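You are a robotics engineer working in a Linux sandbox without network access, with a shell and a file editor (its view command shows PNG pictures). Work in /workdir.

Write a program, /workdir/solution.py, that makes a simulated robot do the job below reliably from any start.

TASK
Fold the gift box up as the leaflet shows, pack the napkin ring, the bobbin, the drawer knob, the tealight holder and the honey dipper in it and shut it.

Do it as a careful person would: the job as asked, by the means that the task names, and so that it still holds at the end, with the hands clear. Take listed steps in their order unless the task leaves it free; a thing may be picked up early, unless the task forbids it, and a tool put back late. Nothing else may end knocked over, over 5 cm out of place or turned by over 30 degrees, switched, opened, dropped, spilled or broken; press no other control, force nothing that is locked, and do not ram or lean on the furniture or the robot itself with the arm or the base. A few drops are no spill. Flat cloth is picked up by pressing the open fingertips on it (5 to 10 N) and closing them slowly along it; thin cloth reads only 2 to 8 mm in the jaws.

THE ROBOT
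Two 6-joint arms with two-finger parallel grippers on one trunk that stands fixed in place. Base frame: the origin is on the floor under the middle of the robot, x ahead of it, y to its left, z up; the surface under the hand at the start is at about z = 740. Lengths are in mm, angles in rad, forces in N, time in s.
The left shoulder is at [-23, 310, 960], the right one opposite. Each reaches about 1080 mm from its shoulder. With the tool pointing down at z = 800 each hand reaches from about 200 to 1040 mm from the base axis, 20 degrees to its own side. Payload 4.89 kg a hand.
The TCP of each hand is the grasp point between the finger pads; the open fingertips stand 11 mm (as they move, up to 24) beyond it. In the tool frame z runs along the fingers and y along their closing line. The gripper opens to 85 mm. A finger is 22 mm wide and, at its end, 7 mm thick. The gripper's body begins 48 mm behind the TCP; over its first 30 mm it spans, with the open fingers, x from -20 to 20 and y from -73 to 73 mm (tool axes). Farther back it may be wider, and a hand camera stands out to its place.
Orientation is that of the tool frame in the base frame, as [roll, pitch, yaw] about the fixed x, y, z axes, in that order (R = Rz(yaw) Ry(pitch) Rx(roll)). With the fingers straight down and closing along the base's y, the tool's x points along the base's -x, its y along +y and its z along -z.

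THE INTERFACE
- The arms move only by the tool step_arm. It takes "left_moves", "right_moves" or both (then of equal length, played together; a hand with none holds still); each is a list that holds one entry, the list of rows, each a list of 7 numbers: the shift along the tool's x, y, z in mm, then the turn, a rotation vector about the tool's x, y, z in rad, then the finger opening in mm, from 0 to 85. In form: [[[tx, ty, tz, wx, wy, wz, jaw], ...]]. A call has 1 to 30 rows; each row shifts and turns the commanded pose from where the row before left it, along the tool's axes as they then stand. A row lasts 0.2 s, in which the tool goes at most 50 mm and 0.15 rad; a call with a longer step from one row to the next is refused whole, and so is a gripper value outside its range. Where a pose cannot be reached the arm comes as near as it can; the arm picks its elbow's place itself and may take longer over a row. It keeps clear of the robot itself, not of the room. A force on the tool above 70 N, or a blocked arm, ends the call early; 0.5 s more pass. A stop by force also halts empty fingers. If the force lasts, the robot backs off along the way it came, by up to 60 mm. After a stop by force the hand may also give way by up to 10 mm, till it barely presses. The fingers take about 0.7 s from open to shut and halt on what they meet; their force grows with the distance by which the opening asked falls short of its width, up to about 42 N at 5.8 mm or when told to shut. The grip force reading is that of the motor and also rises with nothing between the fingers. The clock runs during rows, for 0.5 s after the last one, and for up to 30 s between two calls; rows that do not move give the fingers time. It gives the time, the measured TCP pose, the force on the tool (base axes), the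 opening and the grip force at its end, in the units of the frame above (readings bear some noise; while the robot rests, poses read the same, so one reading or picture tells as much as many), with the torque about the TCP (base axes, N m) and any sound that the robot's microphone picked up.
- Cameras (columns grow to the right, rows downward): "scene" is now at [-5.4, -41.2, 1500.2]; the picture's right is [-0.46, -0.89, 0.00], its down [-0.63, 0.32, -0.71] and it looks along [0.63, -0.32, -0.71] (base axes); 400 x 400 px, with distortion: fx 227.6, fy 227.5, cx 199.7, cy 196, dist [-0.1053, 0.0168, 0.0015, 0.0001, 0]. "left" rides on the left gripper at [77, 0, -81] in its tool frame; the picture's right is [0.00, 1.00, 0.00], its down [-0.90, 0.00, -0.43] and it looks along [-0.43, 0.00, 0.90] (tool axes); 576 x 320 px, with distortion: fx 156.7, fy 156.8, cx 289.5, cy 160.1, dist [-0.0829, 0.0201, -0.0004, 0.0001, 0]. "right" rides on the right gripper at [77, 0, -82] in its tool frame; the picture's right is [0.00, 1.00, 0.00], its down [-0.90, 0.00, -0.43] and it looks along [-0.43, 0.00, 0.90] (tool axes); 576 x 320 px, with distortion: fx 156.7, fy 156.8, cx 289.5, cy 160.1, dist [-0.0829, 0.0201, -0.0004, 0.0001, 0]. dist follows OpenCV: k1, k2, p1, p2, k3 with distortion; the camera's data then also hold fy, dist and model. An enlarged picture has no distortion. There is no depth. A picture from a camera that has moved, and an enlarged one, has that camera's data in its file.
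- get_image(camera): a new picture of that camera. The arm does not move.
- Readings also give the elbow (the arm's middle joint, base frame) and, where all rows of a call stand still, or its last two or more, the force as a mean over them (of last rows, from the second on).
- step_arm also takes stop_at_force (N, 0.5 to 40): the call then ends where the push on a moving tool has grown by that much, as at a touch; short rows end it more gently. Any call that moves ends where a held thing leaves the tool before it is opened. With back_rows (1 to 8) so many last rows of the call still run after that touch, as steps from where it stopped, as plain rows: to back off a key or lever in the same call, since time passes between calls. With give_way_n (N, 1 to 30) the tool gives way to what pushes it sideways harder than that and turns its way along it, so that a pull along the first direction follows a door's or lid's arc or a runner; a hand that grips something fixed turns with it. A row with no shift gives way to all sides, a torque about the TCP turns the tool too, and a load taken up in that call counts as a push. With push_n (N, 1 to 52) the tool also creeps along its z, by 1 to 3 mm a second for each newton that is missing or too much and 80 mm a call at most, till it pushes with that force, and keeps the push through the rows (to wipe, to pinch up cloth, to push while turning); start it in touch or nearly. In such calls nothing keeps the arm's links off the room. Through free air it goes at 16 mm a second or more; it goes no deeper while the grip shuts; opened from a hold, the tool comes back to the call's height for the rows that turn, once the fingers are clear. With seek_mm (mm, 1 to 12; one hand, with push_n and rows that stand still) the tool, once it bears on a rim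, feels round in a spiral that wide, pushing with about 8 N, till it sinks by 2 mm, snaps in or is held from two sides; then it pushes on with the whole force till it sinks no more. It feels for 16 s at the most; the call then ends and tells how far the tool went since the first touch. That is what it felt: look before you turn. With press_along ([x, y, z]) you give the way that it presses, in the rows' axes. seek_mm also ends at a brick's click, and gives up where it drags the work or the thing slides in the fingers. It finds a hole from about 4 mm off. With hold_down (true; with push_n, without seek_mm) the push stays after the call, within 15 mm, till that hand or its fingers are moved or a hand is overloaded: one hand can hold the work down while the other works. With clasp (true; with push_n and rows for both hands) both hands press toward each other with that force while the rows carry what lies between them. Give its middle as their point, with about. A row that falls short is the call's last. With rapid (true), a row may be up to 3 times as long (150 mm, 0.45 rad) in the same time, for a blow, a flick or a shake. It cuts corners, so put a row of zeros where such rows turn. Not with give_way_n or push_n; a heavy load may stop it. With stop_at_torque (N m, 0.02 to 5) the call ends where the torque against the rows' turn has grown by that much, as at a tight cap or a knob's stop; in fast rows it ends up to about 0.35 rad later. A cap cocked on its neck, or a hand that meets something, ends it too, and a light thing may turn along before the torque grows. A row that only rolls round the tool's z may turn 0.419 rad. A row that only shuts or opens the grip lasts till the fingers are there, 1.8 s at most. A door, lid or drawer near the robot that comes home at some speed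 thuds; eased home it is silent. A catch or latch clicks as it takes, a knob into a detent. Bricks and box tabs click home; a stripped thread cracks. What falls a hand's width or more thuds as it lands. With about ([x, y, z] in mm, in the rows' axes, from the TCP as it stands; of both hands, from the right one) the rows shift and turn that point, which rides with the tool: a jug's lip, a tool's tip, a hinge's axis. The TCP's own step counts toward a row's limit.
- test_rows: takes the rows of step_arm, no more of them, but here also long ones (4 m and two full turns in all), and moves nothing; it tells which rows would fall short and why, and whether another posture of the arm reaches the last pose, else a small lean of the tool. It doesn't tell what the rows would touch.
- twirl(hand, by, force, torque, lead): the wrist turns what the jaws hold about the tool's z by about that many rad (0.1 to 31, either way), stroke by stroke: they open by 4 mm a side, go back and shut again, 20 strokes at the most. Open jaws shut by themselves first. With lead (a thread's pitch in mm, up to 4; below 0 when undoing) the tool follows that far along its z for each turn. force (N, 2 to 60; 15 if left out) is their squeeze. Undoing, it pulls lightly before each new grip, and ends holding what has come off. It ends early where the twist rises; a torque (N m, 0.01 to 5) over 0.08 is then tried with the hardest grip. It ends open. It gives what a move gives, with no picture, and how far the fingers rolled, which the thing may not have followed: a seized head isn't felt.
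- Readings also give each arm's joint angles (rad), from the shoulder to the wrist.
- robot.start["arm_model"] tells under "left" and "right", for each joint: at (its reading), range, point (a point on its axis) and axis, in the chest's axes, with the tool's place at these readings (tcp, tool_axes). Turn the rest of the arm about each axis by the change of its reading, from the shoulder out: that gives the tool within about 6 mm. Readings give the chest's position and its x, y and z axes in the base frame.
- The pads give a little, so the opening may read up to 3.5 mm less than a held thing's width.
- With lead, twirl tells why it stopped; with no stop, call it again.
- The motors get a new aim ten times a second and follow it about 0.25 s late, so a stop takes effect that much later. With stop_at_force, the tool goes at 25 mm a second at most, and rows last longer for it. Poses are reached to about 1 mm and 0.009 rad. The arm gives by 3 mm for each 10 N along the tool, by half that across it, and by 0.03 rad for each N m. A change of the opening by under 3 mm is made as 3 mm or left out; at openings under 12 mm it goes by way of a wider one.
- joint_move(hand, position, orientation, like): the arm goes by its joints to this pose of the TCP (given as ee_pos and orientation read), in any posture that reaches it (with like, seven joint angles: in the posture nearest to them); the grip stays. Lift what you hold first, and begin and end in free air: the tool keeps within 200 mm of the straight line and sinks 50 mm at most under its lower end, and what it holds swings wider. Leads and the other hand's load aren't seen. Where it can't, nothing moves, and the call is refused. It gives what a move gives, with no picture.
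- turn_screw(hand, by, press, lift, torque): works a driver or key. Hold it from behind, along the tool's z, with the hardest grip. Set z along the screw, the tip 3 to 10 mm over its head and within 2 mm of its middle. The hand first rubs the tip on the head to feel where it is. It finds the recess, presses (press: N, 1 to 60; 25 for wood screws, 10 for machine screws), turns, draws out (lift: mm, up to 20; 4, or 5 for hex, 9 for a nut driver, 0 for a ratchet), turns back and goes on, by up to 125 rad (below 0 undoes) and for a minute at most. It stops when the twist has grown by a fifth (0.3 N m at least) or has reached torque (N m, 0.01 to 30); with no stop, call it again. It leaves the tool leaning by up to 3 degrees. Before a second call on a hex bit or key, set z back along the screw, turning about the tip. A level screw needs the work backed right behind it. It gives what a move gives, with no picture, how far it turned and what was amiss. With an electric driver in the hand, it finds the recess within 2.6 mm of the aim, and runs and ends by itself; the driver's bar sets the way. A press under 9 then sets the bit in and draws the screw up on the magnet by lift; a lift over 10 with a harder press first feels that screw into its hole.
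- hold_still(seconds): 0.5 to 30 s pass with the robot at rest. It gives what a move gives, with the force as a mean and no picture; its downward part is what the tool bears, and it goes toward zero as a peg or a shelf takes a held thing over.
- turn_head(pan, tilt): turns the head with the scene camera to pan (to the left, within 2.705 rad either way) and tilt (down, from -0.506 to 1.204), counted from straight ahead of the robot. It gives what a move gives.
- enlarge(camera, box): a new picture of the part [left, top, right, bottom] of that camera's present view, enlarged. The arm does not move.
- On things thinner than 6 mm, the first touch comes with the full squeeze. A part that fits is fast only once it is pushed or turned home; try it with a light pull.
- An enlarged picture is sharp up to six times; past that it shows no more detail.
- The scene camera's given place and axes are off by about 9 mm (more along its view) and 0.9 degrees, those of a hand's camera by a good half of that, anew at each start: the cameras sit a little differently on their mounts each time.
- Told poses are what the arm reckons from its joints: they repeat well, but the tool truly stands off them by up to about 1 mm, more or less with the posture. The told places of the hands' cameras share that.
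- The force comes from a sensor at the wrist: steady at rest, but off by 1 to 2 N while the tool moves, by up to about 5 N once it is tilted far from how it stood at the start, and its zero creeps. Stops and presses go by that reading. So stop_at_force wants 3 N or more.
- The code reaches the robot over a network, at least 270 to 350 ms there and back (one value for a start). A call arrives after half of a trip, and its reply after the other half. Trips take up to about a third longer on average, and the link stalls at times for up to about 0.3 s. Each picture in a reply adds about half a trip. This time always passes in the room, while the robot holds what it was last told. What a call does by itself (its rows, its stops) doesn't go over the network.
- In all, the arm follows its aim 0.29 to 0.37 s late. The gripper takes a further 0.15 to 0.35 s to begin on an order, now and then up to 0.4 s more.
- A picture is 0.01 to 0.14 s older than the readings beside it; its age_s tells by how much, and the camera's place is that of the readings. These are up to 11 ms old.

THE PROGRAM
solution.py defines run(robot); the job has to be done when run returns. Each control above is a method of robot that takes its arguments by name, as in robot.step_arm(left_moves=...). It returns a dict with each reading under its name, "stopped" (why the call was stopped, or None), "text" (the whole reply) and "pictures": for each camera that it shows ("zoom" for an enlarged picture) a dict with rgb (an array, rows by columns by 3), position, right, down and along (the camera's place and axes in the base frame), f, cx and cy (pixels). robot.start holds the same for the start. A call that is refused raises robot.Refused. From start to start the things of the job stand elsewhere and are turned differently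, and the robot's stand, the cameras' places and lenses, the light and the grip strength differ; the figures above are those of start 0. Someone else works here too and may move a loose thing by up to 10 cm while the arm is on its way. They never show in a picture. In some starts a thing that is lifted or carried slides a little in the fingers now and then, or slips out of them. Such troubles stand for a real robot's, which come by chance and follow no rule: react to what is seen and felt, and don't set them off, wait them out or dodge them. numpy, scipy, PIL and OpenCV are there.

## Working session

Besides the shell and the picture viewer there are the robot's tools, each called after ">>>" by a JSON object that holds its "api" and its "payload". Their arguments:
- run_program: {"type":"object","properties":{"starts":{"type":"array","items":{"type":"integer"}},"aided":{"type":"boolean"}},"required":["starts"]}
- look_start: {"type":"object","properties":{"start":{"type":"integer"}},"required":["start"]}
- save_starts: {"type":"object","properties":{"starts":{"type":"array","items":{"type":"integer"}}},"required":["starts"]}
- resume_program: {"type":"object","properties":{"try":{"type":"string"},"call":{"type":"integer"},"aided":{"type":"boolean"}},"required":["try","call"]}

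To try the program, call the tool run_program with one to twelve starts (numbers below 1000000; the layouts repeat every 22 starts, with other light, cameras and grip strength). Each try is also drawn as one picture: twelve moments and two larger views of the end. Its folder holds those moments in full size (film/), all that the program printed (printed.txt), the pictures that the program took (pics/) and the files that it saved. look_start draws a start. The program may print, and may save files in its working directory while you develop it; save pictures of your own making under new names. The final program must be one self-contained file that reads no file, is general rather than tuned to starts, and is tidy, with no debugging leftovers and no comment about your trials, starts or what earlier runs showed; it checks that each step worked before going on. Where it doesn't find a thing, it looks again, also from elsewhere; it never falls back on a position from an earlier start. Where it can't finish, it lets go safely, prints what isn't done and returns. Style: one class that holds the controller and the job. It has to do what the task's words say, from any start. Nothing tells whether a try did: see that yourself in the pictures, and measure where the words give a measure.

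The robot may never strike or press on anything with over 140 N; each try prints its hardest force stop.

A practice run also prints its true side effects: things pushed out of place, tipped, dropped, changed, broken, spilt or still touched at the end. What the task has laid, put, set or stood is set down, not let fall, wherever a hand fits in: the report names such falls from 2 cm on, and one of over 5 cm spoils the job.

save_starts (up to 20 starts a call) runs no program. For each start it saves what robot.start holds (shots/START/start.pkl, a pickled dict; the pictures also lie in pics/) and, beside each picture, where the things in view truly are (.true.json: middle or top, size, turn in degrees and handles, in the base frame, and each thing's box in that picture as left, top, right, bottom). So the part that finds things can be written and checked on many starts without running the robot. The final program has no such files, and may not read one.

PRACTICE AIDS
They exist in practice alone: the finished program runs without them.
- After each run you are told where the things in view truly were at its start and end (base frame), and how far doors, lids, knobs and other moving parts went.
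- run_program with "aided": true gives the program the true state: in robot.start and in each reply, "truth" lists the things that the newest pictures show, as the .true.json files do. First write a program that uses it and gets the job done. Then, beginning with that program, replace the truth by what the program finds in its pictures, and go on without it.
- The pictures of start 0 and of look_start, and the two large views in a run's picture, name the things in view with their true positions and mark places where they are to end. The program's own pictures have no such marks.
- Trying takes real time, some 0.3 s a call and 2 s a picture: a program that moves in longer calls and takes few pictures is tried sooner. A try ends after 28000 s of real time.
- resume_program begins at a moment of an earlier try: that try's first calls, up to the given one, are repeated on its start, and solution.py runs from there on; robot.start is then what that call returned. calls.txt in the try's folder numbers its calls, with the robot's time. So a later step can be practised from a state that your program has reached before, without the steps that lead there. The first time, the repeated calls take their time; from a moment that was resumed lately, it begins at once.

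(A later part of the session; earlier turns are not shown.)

View /workdir/my/a.png

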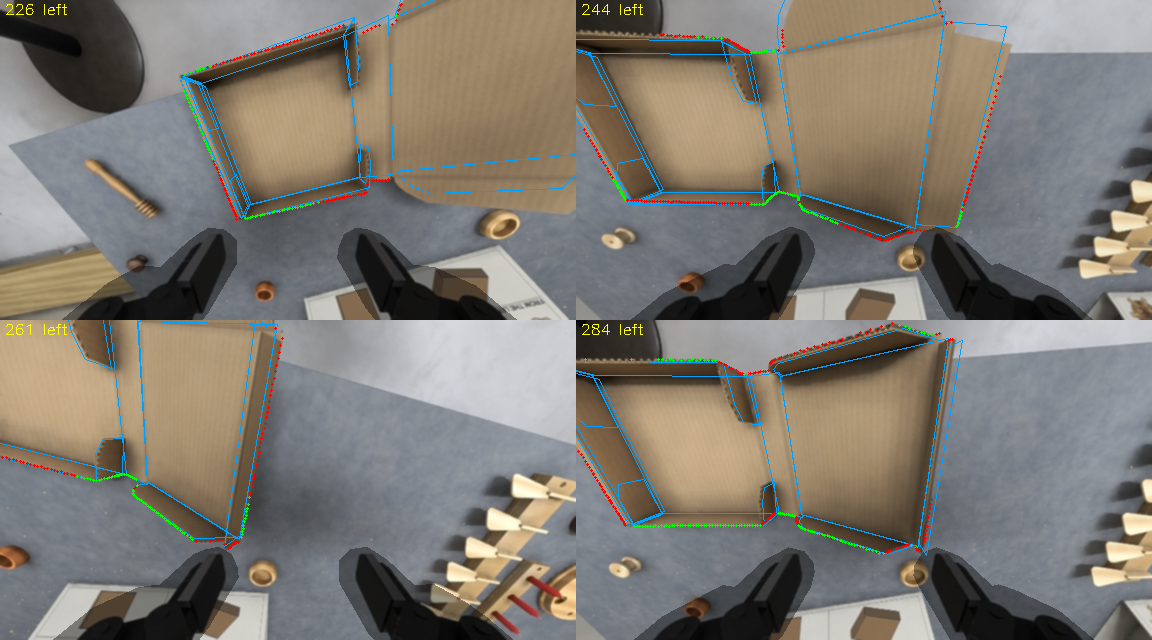

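```bash
cd /workdir; ls; ls src; wc -l src/*.py; cat src/a_head.py
```

```text
__pycache__
log.txt
my
pics
runs
shots
solution.py
src
start0
a_head.py
a_see.py
b_motion.py
c_eyes.py
c_fold.py
d_move.py
dev.py
e_job.py
ed.py
go.sh
mk.sh
mock.py
old
x25.py
x26.py
x27.py
   314 src/a_head.py
   247 src/a_see.py
   313 src/b_motion.py
   206 src/c_eyes.py
   268 src/c_fold.py
   287 src/d_move.py
    72 src/dev.py
    90 src/e_job.py
     4 src/ed.py
    28 src/mock.py
     6 src/x25.py
    25 src/x26.py
    18 src/x27.py
  1878 total
"""Folds a mailer box from its flat blank, packs five wooden things in it and shuts it.

Lengths are in mm. The box's frame has its origin under the middle of the base, x toward the right
side (away from the robot), y toward the lid and z up. A pose is (TCP, tool axes, opening).
"""
import functools
import itertools
import re

import cv2
import numpy as np
from scipy.optimize import linear_sum_assignment
from scipy.spatial.transform import Rotation

HANDS = ("left", "right")
OTHER = {"left": "right", "right": "left"}
SIDE = {"left": -1, "right": 1}
X, Y, UP = np.eye(3)
JOINT_LOW = np.array([-2.967, -1.658, 0.035, -1.152, 0.3, -3.054])
JOINT_HIGH = np.array([2.967, 1.955, 2.862, 4.765, 2.85, 3.054])
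TIP = 23.8      # from the TCP to the end of the shut fingers
CARD = 3.0
CAMERA, SIGHT = np.array([77, 0, -81]), np.array([-0.1, 0, 0.995])    # a hand's camera and the middle of its clear view
FRAMING = {"left": [60, 0, 516, 253], "right": [60, 0, 516, 253], "scene": [20, 20, 380, 380]}
# The views of the flat blank for each hand: where along it, from how far, which way, and the way of the picture's width.
SURVEY = ((90, 400, (0, 0, -1), (0, 1, 0)), (-120, 330, (0, 0, -1), (0, -1, 0)), (100, 230, (0.5, 0, -1), (0, -1, 0)))


def mirrored(outline):
    return [(-x, y) for x, y in outline]


def symmetric(half):
    return half + mirrored(half)[::-1]


# The blank: for each panel its parent, a point of its crease, the way it lies from there, and its outline.
FRONT_EAR = [(100.2, -98), (100.2, -158.3), (132.6, -158.3), (142.7, -139), (142.7, -98)]
BACK_EAR = [(100.2, 98), (100.2, 154), (132.6, 154), (142.7, 134.5), (142.7, 98)]
WALL = [(96.5, -98), (144.6, -98), (144.6, 98), (96.5, 98)]
WING = [(92, 156), (107, 162.5), (121, 177), (132.2, 199.5), (132.2, 321.5), (92, 336.5)]
PANELS = {
    "base": (None, (0, 101.7), (0, -1), symmetric([(96.5, -101.7), (96.5, 101.7)])),
    "right side": ("base", (96.5, 0), (1, 0), WALL),
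    "left side": ("base", (-96.5, 0), (-1, 0), mirrored(WALL)),
    "right front ear": ("right side", (120, -98), (0, -1), FRONT_EAR),
    "left front ear": ("left side", (-120, -98), (0, -1), mirrored(FRONT_EAR)),
    "right back ear": ("right side", (120, 98), (0, 1), BACK_EAR),
    "left back ear": ("left side", (-120, 98), (0, 1), mirrored(BACK_EAR)),
    "front wall": ("base", (0, -101.7), (0, -1), symmetric([(96.5, -101.7), (96.5, -149.5)])),
    "wall top": ("front wall", (0, -149.5), (0, -1), symmetric([(93.5, -149.5), (93.5, -156.2)])),
    "inner wall": ("wall top", (0, -156.2), (0, -1), symmetric([(93.5, -156.2), (91.4, -202.8)])),
    "back wall": ("base", (0, 101.7), (0, 1), symmetric([(96.5, 101.7), (96.5, 149.6)])),
    "lid": ("back wall", (0, 149.6), (0, 1), symmetric([(92, 149.6), (92, 342.6)])),
    "right lid wing": ("lid", (92, 250), (1, 0), WING),
    "left lid wing": ("lid", (-92, 250), (-1, 0), mirrored(WING)),
    "lid flap": ("lid", (0, 342.6), (0, 1), symmetric([(87, 342.6), (76.5, 383)])),
}
# The folds in their order: how far each is bent, for how many seconds, and the least angle at which it has to come to rest.
FOLDS = {"right side": (176, 10, 82), "left side": (176, 10, 82), "right front ear": (145, 0, 55), "left front ear": (145, 0, 55),
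         "right back ear": (162, 0, 55), "left back ear": (162, 0, 55), "front wall": (140, 4, 82), "back wall": (102, 3, 27),
         "right lid wing": (180, 1, 90), "lid flap": (135, 0, 52), "left lid wing": (180, 1, 90)}
# The things to pack, in that order: length, width, brightness and warmth of colour, and the place for each in the box.
THINGS = {"honey dipper": (123, 23, 310, 0.19), "tealight holder": (55, 55, 350, 0.18), "napkin ring": (44, 44, 235, 0.26),
          "bobbin": (33, 33, 450, 0.11), "drawer knob": (34, 34, 215, 0.12)}
SLOTS = {"honey dipper": (0, 64), "tealight holder": (-42, 10), "napkin ring": (42, 12), "bobbin": (-28, -46), "drawer knob": (36, -44)}
# Pivots along the blank, each with the point of its right edge to push on while that is flat and once it is raised.
SWINGS = {286: ((142.7, -120), (102, -75)), 360: ((144.6, -60), (102, -60)), -100: ((132.2, 300), (97, 300))}
# Where the holding hand may press, by the part of the box.
BASE_SPOTS = list(itertools.product((-50, -20, 20, 50), (-70, -25, 25, 70)))
REAR_SPOTS = list(itertools.product((-40, 0, 40), (20, 50, 75)))
FRONT_SPOTS = list(itertools.product((-40, 0, 40), (-45, -15)))
LID_SPOTS = list(itertools.product((-50, -20, 20, 50), (185, 225, 265, 305)))


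class Trouble(Exception):
    """A step could not be done."""


class Astray(Trouble):
    """The box does not seem to be where it was."""


def unit(v):
    v = np.asarray(v, float)
    return v / np.linalg.norm(v, axis=-1, keepdims=True)


def sin(degrees):
    return np.sin(np.radians(degrees))


def cos(degrees):
    return np.cos(np.radians(degrees))


def level(heading):
    return np.array([cos(heading), sin(heading), 0])


def heading_of(v):
    return np.degrees(np.arctan2(v[1], v[0]))


def wrapped(degrees):
    return (degrees + 180) % 360 - 180


def turn(axis, degrees):
    return Rotation.from_rotvec(np.asarray(axis, float) * np.radians(degrees)).as_matrix()


def tool_axes(z, x=None, y=None):
    """Tool axes with the fingers along z, and x or y as near as can be to the one given."""
    z = unit(z)
    x = unit(np.cross(y, z)) if x is None else unit(x - z * (x @ z))
    return np.column_stack([x, np.cross(z, x), z])


def leaning(heading, tilt, spin=0):
    """Tool axes for a hand that leans toward a heading; at spin 0 its camera is on top."""
    toward = level(heading)
    return tool_axes(-cos(tilt) * UP - sin(tilt) * toward, x=sin(tilt) * UP - cos(tilt) * toward) @ turn(UP, spin)


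def tip_length(jaw):
    return np.interp(jaw, [0, 20, 40, 60, 72, 85], [TIP, 24.1, 22.7, 18.9, 15.5, 10.8])


def touching(point, axes, way=-UP):
    """The pose in which the shut fingers' foremost edge, seen along way, is at the point."""
    corner = axes @ (np.clip(5 * way @ axes, -1, 1) * [11, 7, 0] + [0, 0, TIP])
    return point - corner, axes, 0


def contact(pose):
    """Where shut fingers in this pose touch a level face."""
    return 2 * pose[0] - touching(pose[0], pose[1])[0]


def shifted(pose, shift):
    return (pose[0] + shift, *pose[1:])


def hover(pose, height=75):
    """The pose lifted until the fingertips are that high over the table."""
    place, axes, jaw = pose
    tip = place[2] + tip_length(jaw) * axes[2, 2] - 11 * abs(axes[2, 0]) - (7 + jaw / 2) * abs(axes[2, 1])
    return shifted(pose, max(0, height - tip) * UP)


def with_lid(pose, angle):
    """A pose over the flat lid, moved along with the point under it as the lid rises by that angle."""
    return shifted(pose, max(0, contact(pose)[1] - 101.7) * (sin(angle) * UP + (cos(angle) - 1) * Y))


def crease_of(name, folds=None, along=0):
    """A point of a panel's crease, the way the panel lies when unfolded and the way it folds to."""
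    parent, point, way, _ = PANELS[name]
    rotation, shift = panel_frames(folds or {})[parent]
    point = np.array([*point + along * np.abs(way[::-1]), CARD / 2])
    return rotation @ point + shift, rotation @ [*way, 0], rotation @ UP


def pushing(crease, radius, angles, axes):
    """Poses in which shut fingers bear on a panel's outer face as it stands at these angles."""
    point, out, up = crease
    normals = [cos(a) * up - sin(a) * out for a in angles]
    return [touching(point + radius * (cos(a) * out + sin(a) * up) - CARD / 2 * normal, axes, normal)
            for a, normal in zip(angles, normals)]


def beside(crease, axes, far, high):
    """The pose of upright shut fingers whose inner lower edge is so far out from a crease and so high."""
    return crease[0] + crease[1] * (far + 11) + UP * (high + TIP), axes, 0


def astride(crease, way, far, high, lean, jaw):
    """The pose in which the outer fingertip is so far out from the front wall's crease and so high."""
    point, out, _ = crease
    across, along = UP * sin(lean) - out * cos(lean), -out * sin(lean) - UP * cos(lean)
    return point + out * far + UP * high + across * jaw / 2 - along * tip_length(jaw), tool_axes(along, y=way * across), jaw


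def nipping(crease, way, inside, high, lean):
    """The pose in which the outer finger holds the front wall upright and the inner fingertip is at that place."""
    jaw = (inside + 1) / cos(lean) if lean > 0 else (inside + 1) * cos(lean) + (high - 48.5) * sin(lean)
    return astride(crease, way, jaw * cos(lean) - inside, high - jaw * sin(lean), lean, jaw)


def rolled(crease, way, angle):
    """The nipping pose in which the inner wall is rolled over by that angle."""
    inside, high = 6.7 + 36 * sin(angle) - 1.5 * cos(angle), 48.5 + 36 * cos(angle) + 1.5 * sin(angle)
    return nipping(crease, way, inside, high, np.interp(angle, [70, 150], [40, -10]))


def between(start, poses, step):
    """The poses with others between them, so that no row is longer than step."""
    path = []
    for pose in poses:
        twist = Rotation.from_matrix(start[1].T @ pose[1]).as_rotvec()
        rows = max(1, int(np.ceil(max(np.linalg.norm(pose[0] - start[0]) / step, np.linalg.norm(twist) / 0.14))))
        for k in np.arange(1, rows + 1) / rows:
            path.append((start[0] + k * (pose[0] - start[0]), start[1] @ Rotation.from_rotvec(k * twist).as_matrix(), pose[2]))
        start = pose
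    return path


def panel_frames(folds):
    """For each panel the turn and shift that take it from the flat blank to its place in the box's frame."""
    frames = {None: (np.eye(3), np.zeros(3))}
    for name, (parent, crease, way, _) in PANELS.items():
        rotation, shift = frames[parent]
        own = turn([way[1], -way[0], 0], folds.get(name, 0))
        crease = np.array([*crease, CARD / 2])
        frames[name] = rotation @ own, shift + rotation @ (crease - own @ crease)
    return frames


def outline_of(name, frames, height=CARD / 2):
    rotation, shift = frames[name]
    return np.array([(x, y, height) for x, y in PANELS[name][3]]) @ rotation.T + shift


def shoulder(hand):
    return np.array([60.0, -420.0 * SIDE[hand], 960.0])


def joints_for(hand, poses):
    """Joint angles with the elbow up for each pose; NaN where it is out of reach."""
    side = SIDE[hand]
    place, axes = np.array([p[0] for p in poses]), np.array([p[1] for p in poses])
    along = axes[:, :, 2]
    wrist = place - 242 * along - shoulder(hand)
    with np.errstate(invalid="ignore"):
        pan = np.arctan2(wrist[:, 1], wrist[:, 0]) - np.arcsin(134 * side / np.hypot(wrist[:, 0], wrist[:, 1]))
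        out = np.outer(np.cos(pan), X) + np.outer(np.sin(pan), Y)
        across = np.cross(UP, out)
        link = unit(np.cross(along, across))
        far, high = ((wrist - 100 * link) * out).sum(1), (wrist - 100 * link)[:, 2]
        elbow = np.arccos((far ** 2 + high ** 2 - 425 ** 2 - 392 ** 2) / (2 * 425 * 392))
    lift = np.arctan2(far, high) - np.arctan2(392 * np.sin(elbow), 425 + 392 * np.cos(elbow))
    pitch = (lift + elbow + np.arctan2(link[:, 2], (link * out).sum(1)) + 1.3) % (2 * np.pi) - 1.3
    yaw = np.arccos(np.clip(side * (along * across).sum(1), -1, 1))
    roll = side * np.arctan2((link * axes[:, :, 1]).sum(1), -(link * axes[:, :, 0]).sum(1))
    return np.column_stack([side * pan, lift, elbow, pitch, yaw, roll])


RADII = np.array([60, 50, 55, 38, 40, 40, 40, 40, 27, 24, 19, 16, 16, 11, 11], float)
FINGERS = 13    # where the fingers begin among an arm's capsules


def arm_shape(hand, q, jaw=0):
    """TCP, tool axes and the ends of the capsules that enclose the arm, for each row of joint angles."""
    side, q = SIDE[hand], np.atleast_2d(q)[:, :, None]
    out = np.cos(side * q[:, 0]) * X + np.sin(side * q[:, 0]) * Y
    across = side * np.cross(UP, out)
    upper, fore = (np.sin(a) * out + np.cos(a) * UP for a in (q[:, 1], q[:, 1] + q[:, 2]))
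    pitch = q[:, 3] - q[:, 1] - q[:, 2]
    link = np.cos(pitch) * out + np.sin(pitch) * UP
    z = np.cos(q[:, 4]) * across + np.sin(q[:, 4]) * (np.sin(pitch) * out - np.cos(pitch) * UP)
    x = side * np.cross(link, z) * np.sin(q[:, 5]) - link * np.cos(q[:, 5])
    y = np.cross(z, x)
    root = shoulder(hand) + 138 * across
    elbow = root - 131 * across + 425 * upper
    first = elbow + 392 * fore
    second = first + 127 * across
    wrist = second + 100 * link
    tcp = wrist + 242 * z
    half, tip = np.reshape(jaw, (-1, 1)) / 2, np.reshape(tip_length(jaw), (-1, 1))

    def at(a, b, c):
        return tcp + a * x + b * y + c * z
    ends = [(root - 100 * across, root + 20 * across), (root, root + 400 * upper),
            (elbow + 20 * across, elbow + 140 * across), (elbow, first), (first - 20 * across, second),
            (second - 10 * link, wrist + 10 * link), (wrist - 20 * z, wrist + 100 * z),
            (at(0, 0, -142), at(0, 0, -88)), (at(45, 0, -108), at(81, 0, -99)),
            (at(-38, -12, -106), at(-38, 12, -106)), (at(0, -47, -66), at(0, 47, -66))]
    ends += [(at(0, k * (half + 14), tip - 47), at(0, k * (48 + half / 4), -62)) for k in (-1, 1)]
    ends += [(at(0, k * (half + 1), tip - 10), at(0, k * (half + 6), tip - 40)) for k in (-1, 1)]
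    return tcp, np.stack([x, y, z], -1), np.array(ends).transpose(2, 0, 1, 3)


def gaps(ends, radii, others, other_radii):
    """Least gap between two sets of capsules, (..., n, 2, 3) and (..., m, 2, 3)."""
    a, b = ends[..., :, None, :, :], others[..., None, :, :, :]
    u, v, w = a[..., 1, :] - a[..., 0, :], b[..., 1, :] - b[..., 0, :], a[..., 0, :] - b[..., 0, :]
    uu, vv, uv, uw, vw = (np.einsum("...i,...i", p, q) for p, q in ((u, u), (v, v), (u, v), (u, w), (v, w)))
    s = np.clip((uv * vw - uw * vv) / (uu * vv - uv * uv + 1e-3), 0, 1)
    t = np.clip((uv * s + vw) / (vv + 1e-6), 0, 1)
    s = np.clip((uv * t - uw) / (uu + 1e-6), 0, 1)
    apart = np.linalg.norm(w + u * s[..., None] - v * t[..., None], axis=-1)
    return (apart - radii[:, None] - other_radii).min((-1, -2))




def joint_course(hand, stops):
    """Joint angles, row by row, through joint-space stops, easing in and out of each leg."""
    rows = []
    for a, b in zip(stops, stops[1:]):
        tcp, axes, _ = arm_shape(hand, np.linspace(a, b, 9))
        twist = Rotation.from_matrix(axes[:-1].transpose(0, 2, 1) @ axes[1:]).magnitude().max()
        span = 8 * max(np.linalg.norm(np.diff(tcp, axis=0), axis=1).max() / 100, twist / 0.42)
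        count = int(np.ceil(max(1.25 * span, np.sqrt(4 * span), 1)))
        speed = np.minimum(1, 5 * np.minimum(np.arange(count) + 0.5, np.arange(count)[::-1] + 0.5) / count)
        rows += list(a + np.outer(np.cumsum(speed) / speed.sum(), b - a))
    return np.array(rows)


LOOKING = [leaning(*angles) for angles in itertools.product(range(0, 360, 30), (0, 15, 30, 45, 60), range(0, 360, 45))]
HOLDING = [leaning(*angles) for angles in itertools.product(range(0, 360, 20), (25, 35, 45), (0, 35, -35, 90, -90, 180))]
```

```bash
cd /workdir; cat src/a_see.py
```

```text
AROUND = unit([p for p in itertools.product((-1, 0, 1), repeat=3) if any(p)])


def camera_pose(view, mount):
    return view["place"] + view["axes"] @ mount[:3], view["axes"] @ Rotation.from_rotvec(mount[3:]).as_matrix()


def project(view, mount, points):
    """Columns and rows at which points show in a picture."""
    place, axes = camera_pose(view, mount)
    local = (points - place) @ axes
    return view["f"] * local[..., :2] / np.maximum(local[..., 2:], 5) + view["centre"]


def sample(image, pixels, border=0):
    pixels = np.clip(pixels, -1e4, 1e4).astype(np.float32)
    return cv2.remap(image, pixels[..., 0], pixels[..., 1], cv2.INTER_LINEAR, borderValue=border)


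def shadow(view, mount, solids, scale=1):
    """The part of a picture that convex solids, given by their corners, cover."""
    place, axes = camera_pose(view, mount)
    mask = np.zeros(np.multiply(view["rgb"].shape[:2], scale), np.uint8)
    for corners in solids:
        corners = corners[(corners - place) @ axes[:, 2] > 12]
        if len(corners) > 2:
            pixels = (project(view, mount, corners) + 0.5) * scale - 0.5
            cv2.fillConvexPoly(mask, cv2.convexHull(np.round(8 * pixels).astype(np.int32)), 1, shift=3)
    return mask


def warmth(rgb):
    """How far toward the brown of card and wood each pixel's colour lies; the table and the floor are at or below 0."""
    return (rgb[..., 0] - rgb[..., 2]) / (rgb.sum(-1) + 30)


def panel_solids(frames):
    return [np.vstack([outline_of(name, frames, z) for z in (0, CARD)]) for name in PANELS]


@functools.cache
def rim_points():
    """Points along the edges of both faces of each panel: its index, the point, and a point just further on."""
    rows = []
    for index, (*_, outline) in enumerate(PANELS.values()):
        for (a, b), z in itertools.product(zip(np.array(outline), np.roll(outline, 1, 0)), (0, CARD)):
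            count = int(np.linalg.norm(b - a) / 4)
            for k in (np.arange(count) + 0.5) / max(count, 1):
                rows.append([index, *(a + k * (b - a)), z, *(a + k * (b - a) + unit(b - a)), z])
    rows = np.array(rows)
    return rows[:, 0].astype(int), rows[:, 1:4], rows[:, 4:]


def placed(frames, panels, points):
    rotations, shifts = (np.array([frames[name][k] for name in PANELS])[panels] for k in (0, 1))
    return np.einsum("nij,nj->ni", rotations, points) + shifts


def match_outline(view, mount, frames, reach):
    """Pairs points on the box's outline with the card's edge, sought up to reach pixels off.

    Returns their indices among the rim points, outward normals and edge pixels, and how many points were sought.
    """
    panels, points, further = rim_points()
    pixels = project(view, mount, placed(frames, panels, points))
    along = project(view, mount, placed(frames, panels, further)) - pixels
    normals = unit(along[:, ::-1] * [1, -1] + 1e-9)
    cover = shadow(view, mount, panel_solids(frames), 3)

    def covered(offsets):
        return sample(cover, 3 * (pixels[:, None] + normals[:, None] * np.reshape(offsets, (-1, 1))) + 1, 1) > 0
    normals[covered([1.5])[:, 0]] *= -1
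    keep = ~covered([0.6, 1.5, 3, 5]).any(1) & covered([-0.8, -1.5]).all(1) & (np.linalg.norm(along, axis=1) > 0.15)
    keep &= sample(view["clear"], pixels[:, None] + normals[:, None] * np.c_[[-3, 0, 3]]).all(1)
    index, pixels, normals = np.flatnonzero(keep), pixels[keep], normals[keep]
    if not len(index):
        return index, normals, pixels, 0
    steps = np.arange(-reach - 2, reach + 2.1, 0.5)
    lines = pixels[:, None] + normals[:, None] * steps[:, None]
    colours, clear = sample(view["rgb"], lines), sample(view["clear"], lines)
    brown, warm = colours[..., 0] - colours[..., 2], warmth(colours)
    fall = brown[:, 2:-6] - brown[:, 6:-2]
    valid = (warm[:, :-8] - warm[:, 8:] > 0.07) & (warm[:, :-8] > 0.08) & (warm[:, 8:] < 0.09) & (clear[:, :-8] & clear[:, 8:] > 0)
    steps = steps[4:-4]
    peak = np.where(valid, fall * (1.3 - np.abs(steps) / reach), 0).argmax(1)
    near = np.abs(np.arange(len(steps)) - peak[:, None]) <= 4
    weights = np.maximum(fall - 0.5 * (fall * near).max(1, keepdims=True), 0) * near
    found = valid.any(1) & (weights.sum(1) > 0)
    offsets = (weights[found] @ steps) / weights[found].sum(1)
    return index[found], normals[found], pixels[found] + normals[found] * offsets[:, None], len(index)


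CELL = 4.0
GRID = np.stack(np.meshgrid(np.arange(0, 1500, CELL), np.arange(-1100, 1100, CELL), indexing="ij"), -1)


def cell_of(points):
    """Column and row of level places on maps of the table."""
    return (np.asarray(points)[..., 1::-1] - GRID[0, 0, ::-1]) / CELL


def overhead(view, mount, height):
    """A picture laid onto the level plane at that height: its colours, and where the robot is not in the way."""
    points = np.dstack([GRID, np.full(GRID.shape[:2], height)])
    pixels = project(view, mount, points)
    colours = sample(view["rgb"], pixels)
    steep = np.linalg.norm(GRID - view["place"][:2], axis=-1) < 2.2 * (view["place"][2] - height)
    return colours, (sample(view["clear"], pixels) > 0) & (colours.sum(-1) > 110) & steep


def footprint(folds, origin, axes, eye=None):
    """The cells of the table that the box covers, from above or as seen from eye."""
    mask = np.zeros(GRID.shape[:2], np.uint8)
    for corners in panel_solids(panel_frames(folds)):
        corners = corners @ axes.T + origin
        if eye is not None:
            corners = eye + (corners - eye) * (eye[2] - origin[2]) / np.maximum(eye[2] - corners[:, 2:], 50)
        cv2.fillConvexPoly(mask, cv2.convexHull(np.round(cell_of(corners)).astype(np.int32)), 1)
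    return mask


def disc(radius):
    return cv2.getStructuringElement(cv2.MORPH_ELLIPSE, (2 * int(radius / CELL) + 1,) * 2)


def distance_from(mask):
    return CELL * cv2.distanceTransform((mask == 0).astype(np.uint8), cv2.DIST_L2, 5)


def search_box(views, mounts, folds, origin, headings):
    """Where the box, thought to be near origin, fits the pictures best: the share that agrees, origin and heading."""
    votes = []
    for view in views:
        colours, seen = overhead(view, mounts[view["camera"]], origin[2])
        votes.append(np.pad(np.clip((warmth(colours) - 0.07) * 25, -1, 1) * seen, 120))
    column, row = np.round(cell_of(origin)).astype(int)
    best = (-np.inf,)
    for heading in headings:
        scores, total = 0, 0
        for view, vote in zip(views, votes):
            shape = np.pad(footprint(folds, origin, turn(UP, heading), view["place"]), 120)[row:row + 241, column:column + 241]
            stencil = np.where(shape, 1.0, -1.0 * (distance_from(shape) < 40)).astype(np.float32)
            scores, total = scores + cv2.matchTemplate(vote, stencil, cv2.TM_CCORR), total + np.abs(stencil).sum()
        best = max(best, (scores.max() / total, heading, *np.unravel_index(scores.argmax(), scores.shape)))
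    return best[0], np.r_[GRID[best[2:]], origin[2]], best[1]


def bare_table(maps, near):
    """For each map how much each cell looks like the table's top, from 0 to 1, its colour taken around near."""
    looks = []
    for colours, seen in maps:
        weight = cv2.GaussianBlur(seen.astype(np.float32), (0, 0), 1.2)
        tint = cv2.GaussianBlur(warmth(colours) * seen, (0, 0), 1.2) / np.maximum(weight, 0.01)
        around = tint[near & seen & (tint < 0.06)]
        if len(around) > 300:
            looks.append(np.where(weight > 0.9, np.clip(1 - (tint - np.percentile(around, 30)) / 0.04, 0, 1), np.nan))
    return np.array(looks)


def strongest_edge(looks, skip, headings):
    """The straight line along which the table most clearly begins: its inward normal and offset."""
    slopes = np.stack(np.gradient(looks, axis=(1, 2)), -1)
    slopes = np.nansum(slopes, 0) / np.maximum(np.isfinite(slopes).sum(0), 1)
    strong = (np.linalg.norm(slopes, axis=-1) > 0.06) & ~skip
    best = (0,)
    for heading in headings:
        normal = np.array([cos(heading), sin(heading)])
        votes = np.bincount(np.round(GRID[strong] @ normal / 2 + 1000).astype(int), slopes[strong] @ normal)
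        votes = np.convolve(votes, [1, 2, 3, 4, 3, 2, 1], "same")
        best = max(best, (votes.max(), heading, 2.0 * (votes.argmax() - 1000)))
    return np.array([cos(best[1]), sin(best[1]), 0]), best[2]


def smoothed(values, weights, sigma):
    weights = weights.astype(np.float32)
    return cv2.GaussianBlur(values * weights, (0, 0), sigma) / np.maximum(cv2.GaussianBlur(weights, (0, 0), sigma), 1e-4)


def outlined(view, floor):
    """The pixels within sharp outlines on the box's floor, where the walls' shade makes colour a poor guide."""
    slope = np.hypot(*np.gradient(cv2.GaussianBlur(np.log(view["rgb"] + 15), (0, 0), 1), axis=(0, 1))).max(-1)
    edges = cv2.morphologyEx((slope > 0.04) * floor, cv2.MORPH_CLOSE, np.ones((3, 3)))
    filled = cv2.drawContours(0 * edges, cv2.findContours(edges, cv2.RETR_EXTERNAL, cv2.CHAIN_APPROX_NONE)[0], -1, 1, -1)
    return cv2.erode(filled, np.ones((5, 5))) > 0


def wood_in(view, mount, frames):
    """The pixels of a picture that show wood rather than the table or the card, and those where wood could show."""
    tint, light, solids = warmth(view["rgb"]), view["rgb"].sum(-1), panel_solids(frames)
    card, raised = shadow(view, mount, solids), [solid for solid in solids if np.ptp(solid[:, 2]) > 15]
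    clear = (view["clear"] > 0) & (cv2.dilate(shadow(view, mount, raised), np.ones((7, 7))) == 0)
    inner = (cv2.erode(card, np.ones((7, 7))) > 0) & clear & (light > 110)
    bare = cv2.dilate(card, np.ones((7, 7))) == 0
    wood = tint > np.percentile(tint[(view["clear"] > 0) & (light > 110)], 10) + 0.09
    if raised:
        floor = shadow(view, mount, [solids[0].mean(0) + 0.91 * (solids[0] - solids[0].mean(0))]) * clear
        wood = wood & bare | outlined(view, floor)
    elif inner.sum() > 200:
        plain = inner & (np.abs(tint - np.median(tint[inner])) < 0.025)
        for _ in range(2):
            usual = smoothed(light, plain, 14)
            plain &= light < 1.12 * usual
        wood &= bare | (tint > np.median(tint[inner]) + 0.04) | (light > 1.17 * usual) | (light < 0.45 * usual)
    return wood.astype(np.uint8), clear.astype(np.uint8)


def wooden_things(views, mounts, frames, height, area, known):
    """What shows as wood at that height in an area of the table, apart from known capsules: place, size and colour of each."""
    corner, size = GRID[area].min(0) - 40, np.ptp(GRID[area], axis=0) + 80
    grid = corner + np.stack(np.meshgrid(np.arange(0, size[0], 1.5), np.arange(0, size[1], 1.5), indexing="ij"), -1)
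    points = np.dstack([grid, np.full(grid.shape[:2], height)])
    votes, seen, colours = 0, 0, 0
    for view in views:
        mount = mounts[view["camera"]]
        pixels, sight = project(view, mount, points), points - view["place"]
        wood, clear = wood_in(view, mount, frames)
        weight = sample(clear, pixels) * unit(sight)[..., 2] ** 2 / np.linalg.norm(sight, axis=-1)
        wood = cv2.morphologyEx(wood, cv2.MORPH_CLOSE, np.ones((3, 3)))
        votes, seen = votes + weight * sample(wood.astype(np.float32), pixels), seen + weight
        colours = colours + weight[..., None] * sample(view["rgb"], pixels)
    mask, allowed = (votes > 0.6 * seen).astype(np.uint8), sample(area.astype(np.uint8), cell_of(grid))
    for ends, radius in known:
        cv2.line(mask, *np.round((ends[:, :2] - corner) / 1.5).astype(int)[:, ::-1].tolist(), 0, int(2 * (radius + 5) / 1.5))
    cut = cv2.dilate((seen == 0).astype(np.uint8), np.ones((5, 5)))
    mask = cv2.morphologyEx(mask, cv2.MORPH_OPEN, cv2.getStructuringElement(cv2.MORPH_ELLIPSE, (3, 3)))
    patches = []
    for contour in cv2.findContours(mask, cv2.RETR_EXTERNAL, cv2.CHAIN_APPROX_NONE)[0]:
        rows, columns = contour[:, 0, 1], contour[:, 0, 0]
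        centre, sides, angle = cv2.minAreaRect(grid[rows, columns].astype(np.float32))
        if 24 < max(sides) < 150 and 12 < min(sides) < 75 and allowed[rows, columns].mean() > 0.8 and cut[rows, columns].mean() < 0.1:
            inside = cv2.drawContours(np.zeros_like(mask), [contour], -1, 1, -1) > 0
            patches.append({"centre": np.r_[centre, height], "length": max(sides) + 1.5, "width": min(sides) + 1.5,
                            "heading": angle + 90 * (sides[1] > sides[0]), "colour": np.median(colours[inside] / seen[inside, None], 0)})
    return patches


def unlikeness(name, patch):
    """How much a patch differs from a thing in size and colour; under 1 is a good likeness."""
    length, width, light, tint = THINGS[name]
    return np.linalg.norm([(patch["length"] - length - 7) / 16, (patch["width"] - width - 2) / 12,
                           np.log(patch["colour"].sum() / light) / 0.5, (warmth(patch["colour"]) - tint) / 0.12])


def capsule_of(name, centre, heading):
    """The ends and radius of a capsule around a thing, in the frame of its centre."""
    length, width = THINGS[name][:2]
    return centre + np.outer([-0.5, 0.5], (length - width) * level(heading)), width / 2
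```

```bash
cd /workdir; cat src/b_motion.py
```

```text
class GiftBoxJob:
    """The controller of both arms, what it knows of the table, and the job."""

    def __init__(self, robot):
        self.robot = robot
        self.reading = robot.start
        self.origin, self.axes = 740 * UP, np.eye(3)
        self.folds = dict.fromkeys(PANELS, 0.0)
        self.aim = {hand: self.base_pose(hand) for hand in HANDS}
        self.holder = None
        self.mounts = {camera: np.zeros(6) for camera in (*HANDS, "scene")}
        self.edge, self.top, self.clutter = None, None, None
        self.things = {}
        self.clicks = 0
        self.settled, self.trusting = None, False
        self.whim, self.dice = 0, np.random.default_rng(0)    # after a failure the choice of postures is varied

    # ----- readings and moves -----

    def to_base(self, pose):
        return self.origin + self.axes @ pose[0], self.axes @ pose[1], pose[2]

    def to_box(self, pose):
        return (pose[0] - self.origin) @ self.axes, self.axes.T @ pose[1], pose[2]

    def base_pose(self, hand):
        axes = Rotation.from_euler("xyz", self.reading[hand + "_orientation"]).as_matrix()
        return np.array(self.reading[hand + "_ee_pos"]), axes, float(np.clip(self.reading[hand + "_opening"], 0, 85))

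    def pose(self, hand):
        return self.to_box(self.base_pose(hand))

    def aimed(self, hand):
        return self.to_box(self.aim[hand])

    def force(self, hand):
        return self.reading[hand + "_wrist_force"] @ self.axes

    def joints(self, hand, poses=None):
        return joints_for(hand, [self.to_base(pose) for pose in poses or [self.pose(hand)]])

    def resync(self, hand):
        self.aim[hand] = (*self.base_pose(hand)[:2], self.aim[hand][2])

    def call(self, control, **arguments):
        reply = getattr(self.robot, control)(**arguments)
        if "left_ee_pos" in reply:
            self.reading = reply
        self.clicks += reply["text"].count("click")
        return reply

    def play(self, paths, **options):
        """Sends one row for each pose of each hand's path; returns why the robot stopped, if it did."""
        length = max(map(len, paths.values()))
        paths = {hand: path + path[-1:] * (length - len(path)) for hand, path in paths.items()}
        if self.holder in paths:
            self.holder = None
        first = 0
        while first < length:
            moves = {}
            for hand, path in paths.items():
                rows = []
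                for pose in map(self.to_base, path[first:first + 30]):
                    place, axes, _ = self.aim[hand]
                    twist = Rotation.from_matrix(axes.T @ pose[1]).as_rotvec()
                    rows.append([float(v) for v in (*(pose[0] - place) @ axes, *twist, pose[2])])
                    self.aim[hand] = pose
                moves[hand + "_moves"] = [rows]
            reply = self.call("step_arm", **moves, **options)
            stop = reply["stopped"] or ""
            short = re.search(r"row (\d+): [^;]*; short by ([\d.]+) mm and ([\d.]+) rad", reply["text"])
            if not stop and not short:
                first += 30
                continue
            for hand in paths:
                self.resync(hand)
            if "passed its limit" in stop or "blocked" in stop:
                raise Trouble("a hand ran into something")
            if short and (float(short[2]) > 15 or float(short[3]) > 0.12):
                raise Trouble("a hand could not reach its place")
            if "left the tool" in stop and not options.get("rapid"):
                first += int(re.search(r"row (\d+)", stop)[1]) - 1
            elif short and "force" not in stop:
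                first = 1 + min(range(first + int(short[1]) - 1, min(first + 30, length)),
                                key=lambda k: sum(np.linalg.norm(path[k][0] - self.pose(hand)[0]) for hand, path in paths.items()))
            else:
                return stop
            for hand, path in paths.items():
                lead = between(self.aimed(hand), path[first:first + 1], 12)[:-1]
                if lead:
                    self.play({hand: lead})
        return None

    def stroke(self, hand, *legs, **options):
        """Moves a hand along legs, each the longest row and then the poses to go through."""
        path = [self.aimed(hand)]
        for step, *poses in legs:
            path += between(path[-1], poses, step)
        return self.play({hand: path[1:]}, **options)

    # ----- keeping clear -----

    def obstacles(self, *states, without=None):
        """Capsules around the things and along the edges of raised panels, as they stand or in other states of the folds."""
        ends = [np.zeros((2, 3))]
        for state in states or [{}]:
            frames = panel_frames({**self.folds, **state})
            for name in PANELS:
                corners = outline_of(name, frames)
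                if corners[:, 2].max() > 8:
                    corners = corners @ self.axes.T + self.origin
                    ends += list(np.stack([corners, np.roll(corners, 1, 0)], 1))
                    if name == "lid":
                        ends += [corners[[0, 2]], corners[[1, 3]]]
        capsules = [(edge, 2) for edge in np.unique(np.round(ends), axis=0)]
        capsules += [capsule_of(name, *place) for name, place in self.things.items() if name != without]
        return np.array([c[0] for c in capsules]), np.array([c[1] for c in capsules])

    def room(self, q, ends, obstacles=None):
        """How far each posture stays from joint stops, the arm itself, its stand, the table and what is on it."""
        high = ends[..., 2] - self.origin[2]
        stand = np.maximum(ends[..., 0] - 160, ends[..., 2] - 797) - RADII[:, None]
        table = high if self.edge is None else np.clip(self.edge[1] - 10 - ends @ self.edge[0], high, high + 25)
        rooms = [400 * np.minimum(q - JOINT_LOW, JOINT_HIGH - q).min(1), 100 * q[:, 2] ** 2 - 3,
                 stand[:, 3:].min((1, 2)), (table - RADII[:, None])[:, :FINGERS - 2].min((1, 2)),
                 gaps(ends[:, 6:11], RADII[6:11], ends[:, [0, 1, 3]], RADII[[0, 1, 3]])]
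        if self.clutter is not None:
            away = sample(self.clutter, cell_of(np.nan_to_num(ends)).reshape(len(q), -1, 2), 500).reshape(high.shape)
            rooms.append((np.maximum(0.87 * away + 0.5 * np.maximum(high - 30, 0), high - 330) - RADII[:, None]).min((1, 2)))
        if obstacles is not None:
            rooms.append(gaps(ends[:, 1:], RADII[1:], *obstacles))
        return np.nan_to_num(np.min(rooms, 0), nan=-99)

    def postures(self, hand, poses, obstacles=None):
        """Joint angles, shape and room of an arm for each pose."""
        q = self.joints(hand, poses)
        shapes = arm_shape(hand, q, [pose[2] for pose in poses])[2]
        return q, shapes, self.room(q, shapes, obstacles)

    def workable(self, hand, ways, obstacles=None):
        """For each way (a list of poses) that a hand can follow: its index, shapes, room and the travel to its start."""
        if not ways:
            return []
        found, now = [], self.joints(hand)[0]
        q, shapes, rooms = self.postures(hand, [pose for way in ways for pose in way], obstacles)
        for index, rows in enumerate(np.split(np.arange(len(q)), np.cumsum([len(way) for way in ways])[:-1])):
            if rooms[rows].min() > 0 and np.abs(np.diff(q[rows], axis=0)).max(initial=0) < 2:
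                effort = np.abs(q[rows[0]] - now).max() + self.whim * self.dice.random()
                found.append((index, shapes[rows], rooms[rows].min(), effort))
        return found

    def choose(self, ways, costs):
        """The hand and the way of working alone that leave the most room for the least cost and travel."""
        scores, obstacles = [], self.obstacles()
        for hand in HANDS:
            clear = {index: room for index, _, room, _ in self.workable(hand, [way[:2] for way in ways], obstacles)}
            scores += [(min(room, clear[index], 24) - effort - costs[index], hand, index)
                       for index, _, room, effort in self.workable(hand, ways) if index in clear]
        if not scores:
            raise Trouble("neither hand can work there")
        return max(scores)[1:]

    def is_free(self, courses, standing, jaws, obstacles, margin=34):
        """Whether the hands can follow these courses at the same time while the rest stand as given."""
        length = max(map(len, courses.values()))
        shapes, least = {}, []
        for hand in HANDS:
            q = np.vstack([standing[hand], *courses.get(hand, [])])
            q = np.column_stack([np.interp(np.arange(0, length + 0.1, 1 / 3), range(len(q)), c) for c in q.T])
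            shapes[hand] = arm_shape(hand, q, jaws[hand])[2]
            if hand in courses:
                tips = shapes[hand][:, FINGERS:, 0, 2].min(1) - self.origin[2] - 45
                least.append((np.minimum(self.room(q, shapes[hand], obstacles), tips), min(14, 0.7 * margin)))
        least.append((gaps(shapes["left"], RADII, shapes["right"], RADII), margin))
        return all(room.min() >= min(wanted, room[0] - 2, room[-1] - 2) for room, wanted in least)

    def route(self, hand, standing, goal, jaws, obstacles, margin):
        """A free course for one hand: straight, by way of one other posture, or backing off at both ends."""
        start = standing[hand]
        middle = (start + goal) / 2
        ways = [[start, goal]]
        detours = [np.array([pan, -back, 0.3 * back, -0.7 * back, 0, 0]) for back in (0.2, 0.45, 0.8) for pan in (0, -0.3, -0.7, 0.3)]
        ways += [[start, np.r_[(middle + detour)[:5], blend[5]], goal] for detour in detours for blend in (middle, start, goal)]
        backs = [np.array([pan, -back, 1.6 * back, 0.6 * back, 0, 0]) for back in (0.15, 0.4) for pan in (0, -0.25)] + detours[:4]
        ways += [way for back in backs for way in ([start, goal + back, goal], [start, start + back, goal], [start, start + back, goal + back, goal])]
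        for way in ways:
            course = joint_course(hand, way)
            if self.is_free({hand: course}, standing, jaws, obstacles, margin):
                return course
        return None

    def resting(self, hand):
        """A pose high on the hand's own side, out of the other hand's way."""
        return self.to_box((np.array([400, -560.0 * SIDE[hand], 1130]), tool_axes(-UP, y=Y), self.aim[hand][2]))

    def travel(self, goals):
        """Takes hands through free air to their goal poses, together where they can."""
        if self.holder in goals:
            self.let_go()
        obstacles = self.obstacles()
        jaws = {hand: max(self.aim[hand][2], goals.get(hand, self.aim[hand])[2]) for hand in HANDS}
        start = {hand: self.joints(hand)[0] for hand in HANDS}
        ends = {hand: self.joints(hand, [pose])[0] for hand, pose in goals.items()}
        if any(np.isnan(q).any() for q in ends.values()):
            raise Trouble("a place is out of reach")
        stages = [{hand: joint_course(hand, [start[hand], q]) for hand, q in ends.items()}]
        if not self.is_free(stages[0], start, jaws, obstacles) or self.meet({**start, **ends}, jaws):
            orders = [[(hand, ends[hand]) for hand in order] for order in itertools.permutations(ends)]
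            for hand in HANDS:
                if hand != self.holder and OTHER[hand] in ends:
                    aside = (hand, self.joints(hand, [self.resting(hand)])[0])
                    orders.append([aside, (OTHER[hand], ends[OTHER[hand]])] + [(hand, ends.get(hand))] * (hand in ends))
            for margin, order in itertools.product((34, 12), orders):
                standing, stages = dict(start), []
                for hand, q in order:
                    course = self.route(hand, standing, q, jaws, obstacles, margin)
                    standing[hand] = q
                    if course is None or self.meet(standing, jaws):
                        break
                    stages.append({hand: course})
                else:
                    break
            else:
                raise Trouble("there is no free way for the arms")
        for stage in stages:
            paths = {}
            for hand, course in stage.items():
                tcp, axes, _ = arm_shape(hand, np.vstack([course, course[-1]]))
                paths[hand] = [self.to_box((*pose, goals.get(hand, self.aim[hand])[2])) for pose in zip(tcp, axes)]
            stop = self.play(paths, rapid=True)
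            if stop:
                raise Trouble("a move was stopped: " + stop)
            for hand in stage:
                if np.linalg.norm(self.base_pose(hand)[0] - self.aim[hand][0]) > 2:
                    self.resync(hand)

    @staticmethod
    def meet(standing, jaws):
        left, right = (arm_shape(hand, standing[hand], jaws[hand])[2] for hand in HANDS)
        return gaps(left, RADII, right, RADII)[0] < 0

    # ----- one hand holds, the other works -----

    def clear_of(self, pose):
        """The pose lifted clear of the box's walls and, beyond them, of the sloping lid."""
        return hover(pose, 85 + 280 * sin(min(self.folds["back wall"], 35)) * (contact(pose)[1] > 130))

    def let_go(self):
        """Lifts the hands that are down at the box."""
        for hand in sorted(HANDS, key=lambda hand: hand == self.holder):
            if self.clear_of(self.pose(hand))[0][2] > self.pose(hand)[0][2] + 15:
                self.resync(hand)
                self.stroke(hand, (30, self.clear_of(self.aimed(hand))))
                self.resync(hand)

    def lower(self, hand, *poses):
        """Takes a hand down gently through poses in which it should touch nothing."""
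        if self.stroke(hand, (5, *poses), stop_at_force=8):
            raise Trouble("something is in a hand's way")

    def press(self, hand, force):
        """Has a hand press down and go on pressing."""
        along = [float(v) for v in -UP @ self.aim[hand][1]]
        for _ in range(3):
            self.play({hand: [self.aimed(hand)] * 4}, push_n=force, hold_down=True, press_along=along)
            self.resync(hand)
            self.holder = hand
            if self.force(hand)[2] > 0.5 * force - 3:
                return
        raise Trouble("the holding hand found nothing to press on")

    def plan(self, ways, costs, spots, sweeps):
        """Chooses a hand, a way for it to work (a list of poses) and a pose for the other hand to hold the box in."""
        best, obstacles = (0, None), self.obstacles(*sweeps)
        holds = [touching(np.array([*spot, CARD]), axes) for spot in spots for axes in HOLDING]
        for hand in HANDS:
            works, other = self.workable(hand, ways), OTHER[hand]
            q, shape, room = self.postures(other, holds)
            _, above, room_above = self.postures(other, [with_lid(hover(pose, 85), self.folds["back wall"]) for pose in holds])
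            keep = np.flatnonzero(np.minimum(room, room_above) > 0)
            if not works or not len(keep):
                continue
            room = np.min([room[keep], room_above[keep], gaps(shape[keep], RADII, *obstacles) + 8, gaps(above[keep], RADII, *self.obstacles())], 0)
            effort = np.abs(q[keep] - self.joints(other)).max(1) + self.whim * self.dice.random(len(keep))
            for index, work, work_room, work_effort in works:
                worth = 100 - effort - work_effort - costs[index]
                hopeful = np.flatnonzero((room > 0) & (worth + np.minimum(room, min(work_room, 24)) > best[0] + 0.5))
                if not len(hopeful):
                    continue
                apart = np.minimum(gaps(shape[keep[hopeful], None], RADII, work[None], RADII).min(1),
                                   gaps(above[keep[hopeful]], RADII, work[:1], RADII))
                least = np.minimum(np.minimum(room[hopeful], apart - 6), min(work_room, 24))
                score = np.where(least > 0, worth[hopeful] + least, 0)
                if score.max() > best[0]:
                    best = (score.max(), (hand, index, holds[keep[hopeful[score.argmax()]]]))
                    self.note = least[score.argmax()]
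        if best[1] is None:
            raise Trouble("the two hands find no room to work together")
        return best[1]

    def set_up(self, way, options, spots, force, sweeps=(), cost=lambda option: 0):
        """Puts one hand down on the box and the other at the start of way(option); returns that hand and option."""
        ways = [way(option) for option in options]
        hand, index, hold = self.plan(ways, [cost(option) for option in options], spots, sweeps)
        slope = self.folds["back wall"]
        self.travel({hand: ways[index][0], OTHER[hand]: with_lid(hover(hold, 85), slope)})
        self.check_place()
        self.lower(OTHER[hand], *[with_lid(shifted(hold, 5 * UP), angle) for angle in np.linspace(slope, 0, 4)])
        self.press(OTHER[hand], force)
        self.S('held')
        return hand, options[index]
```

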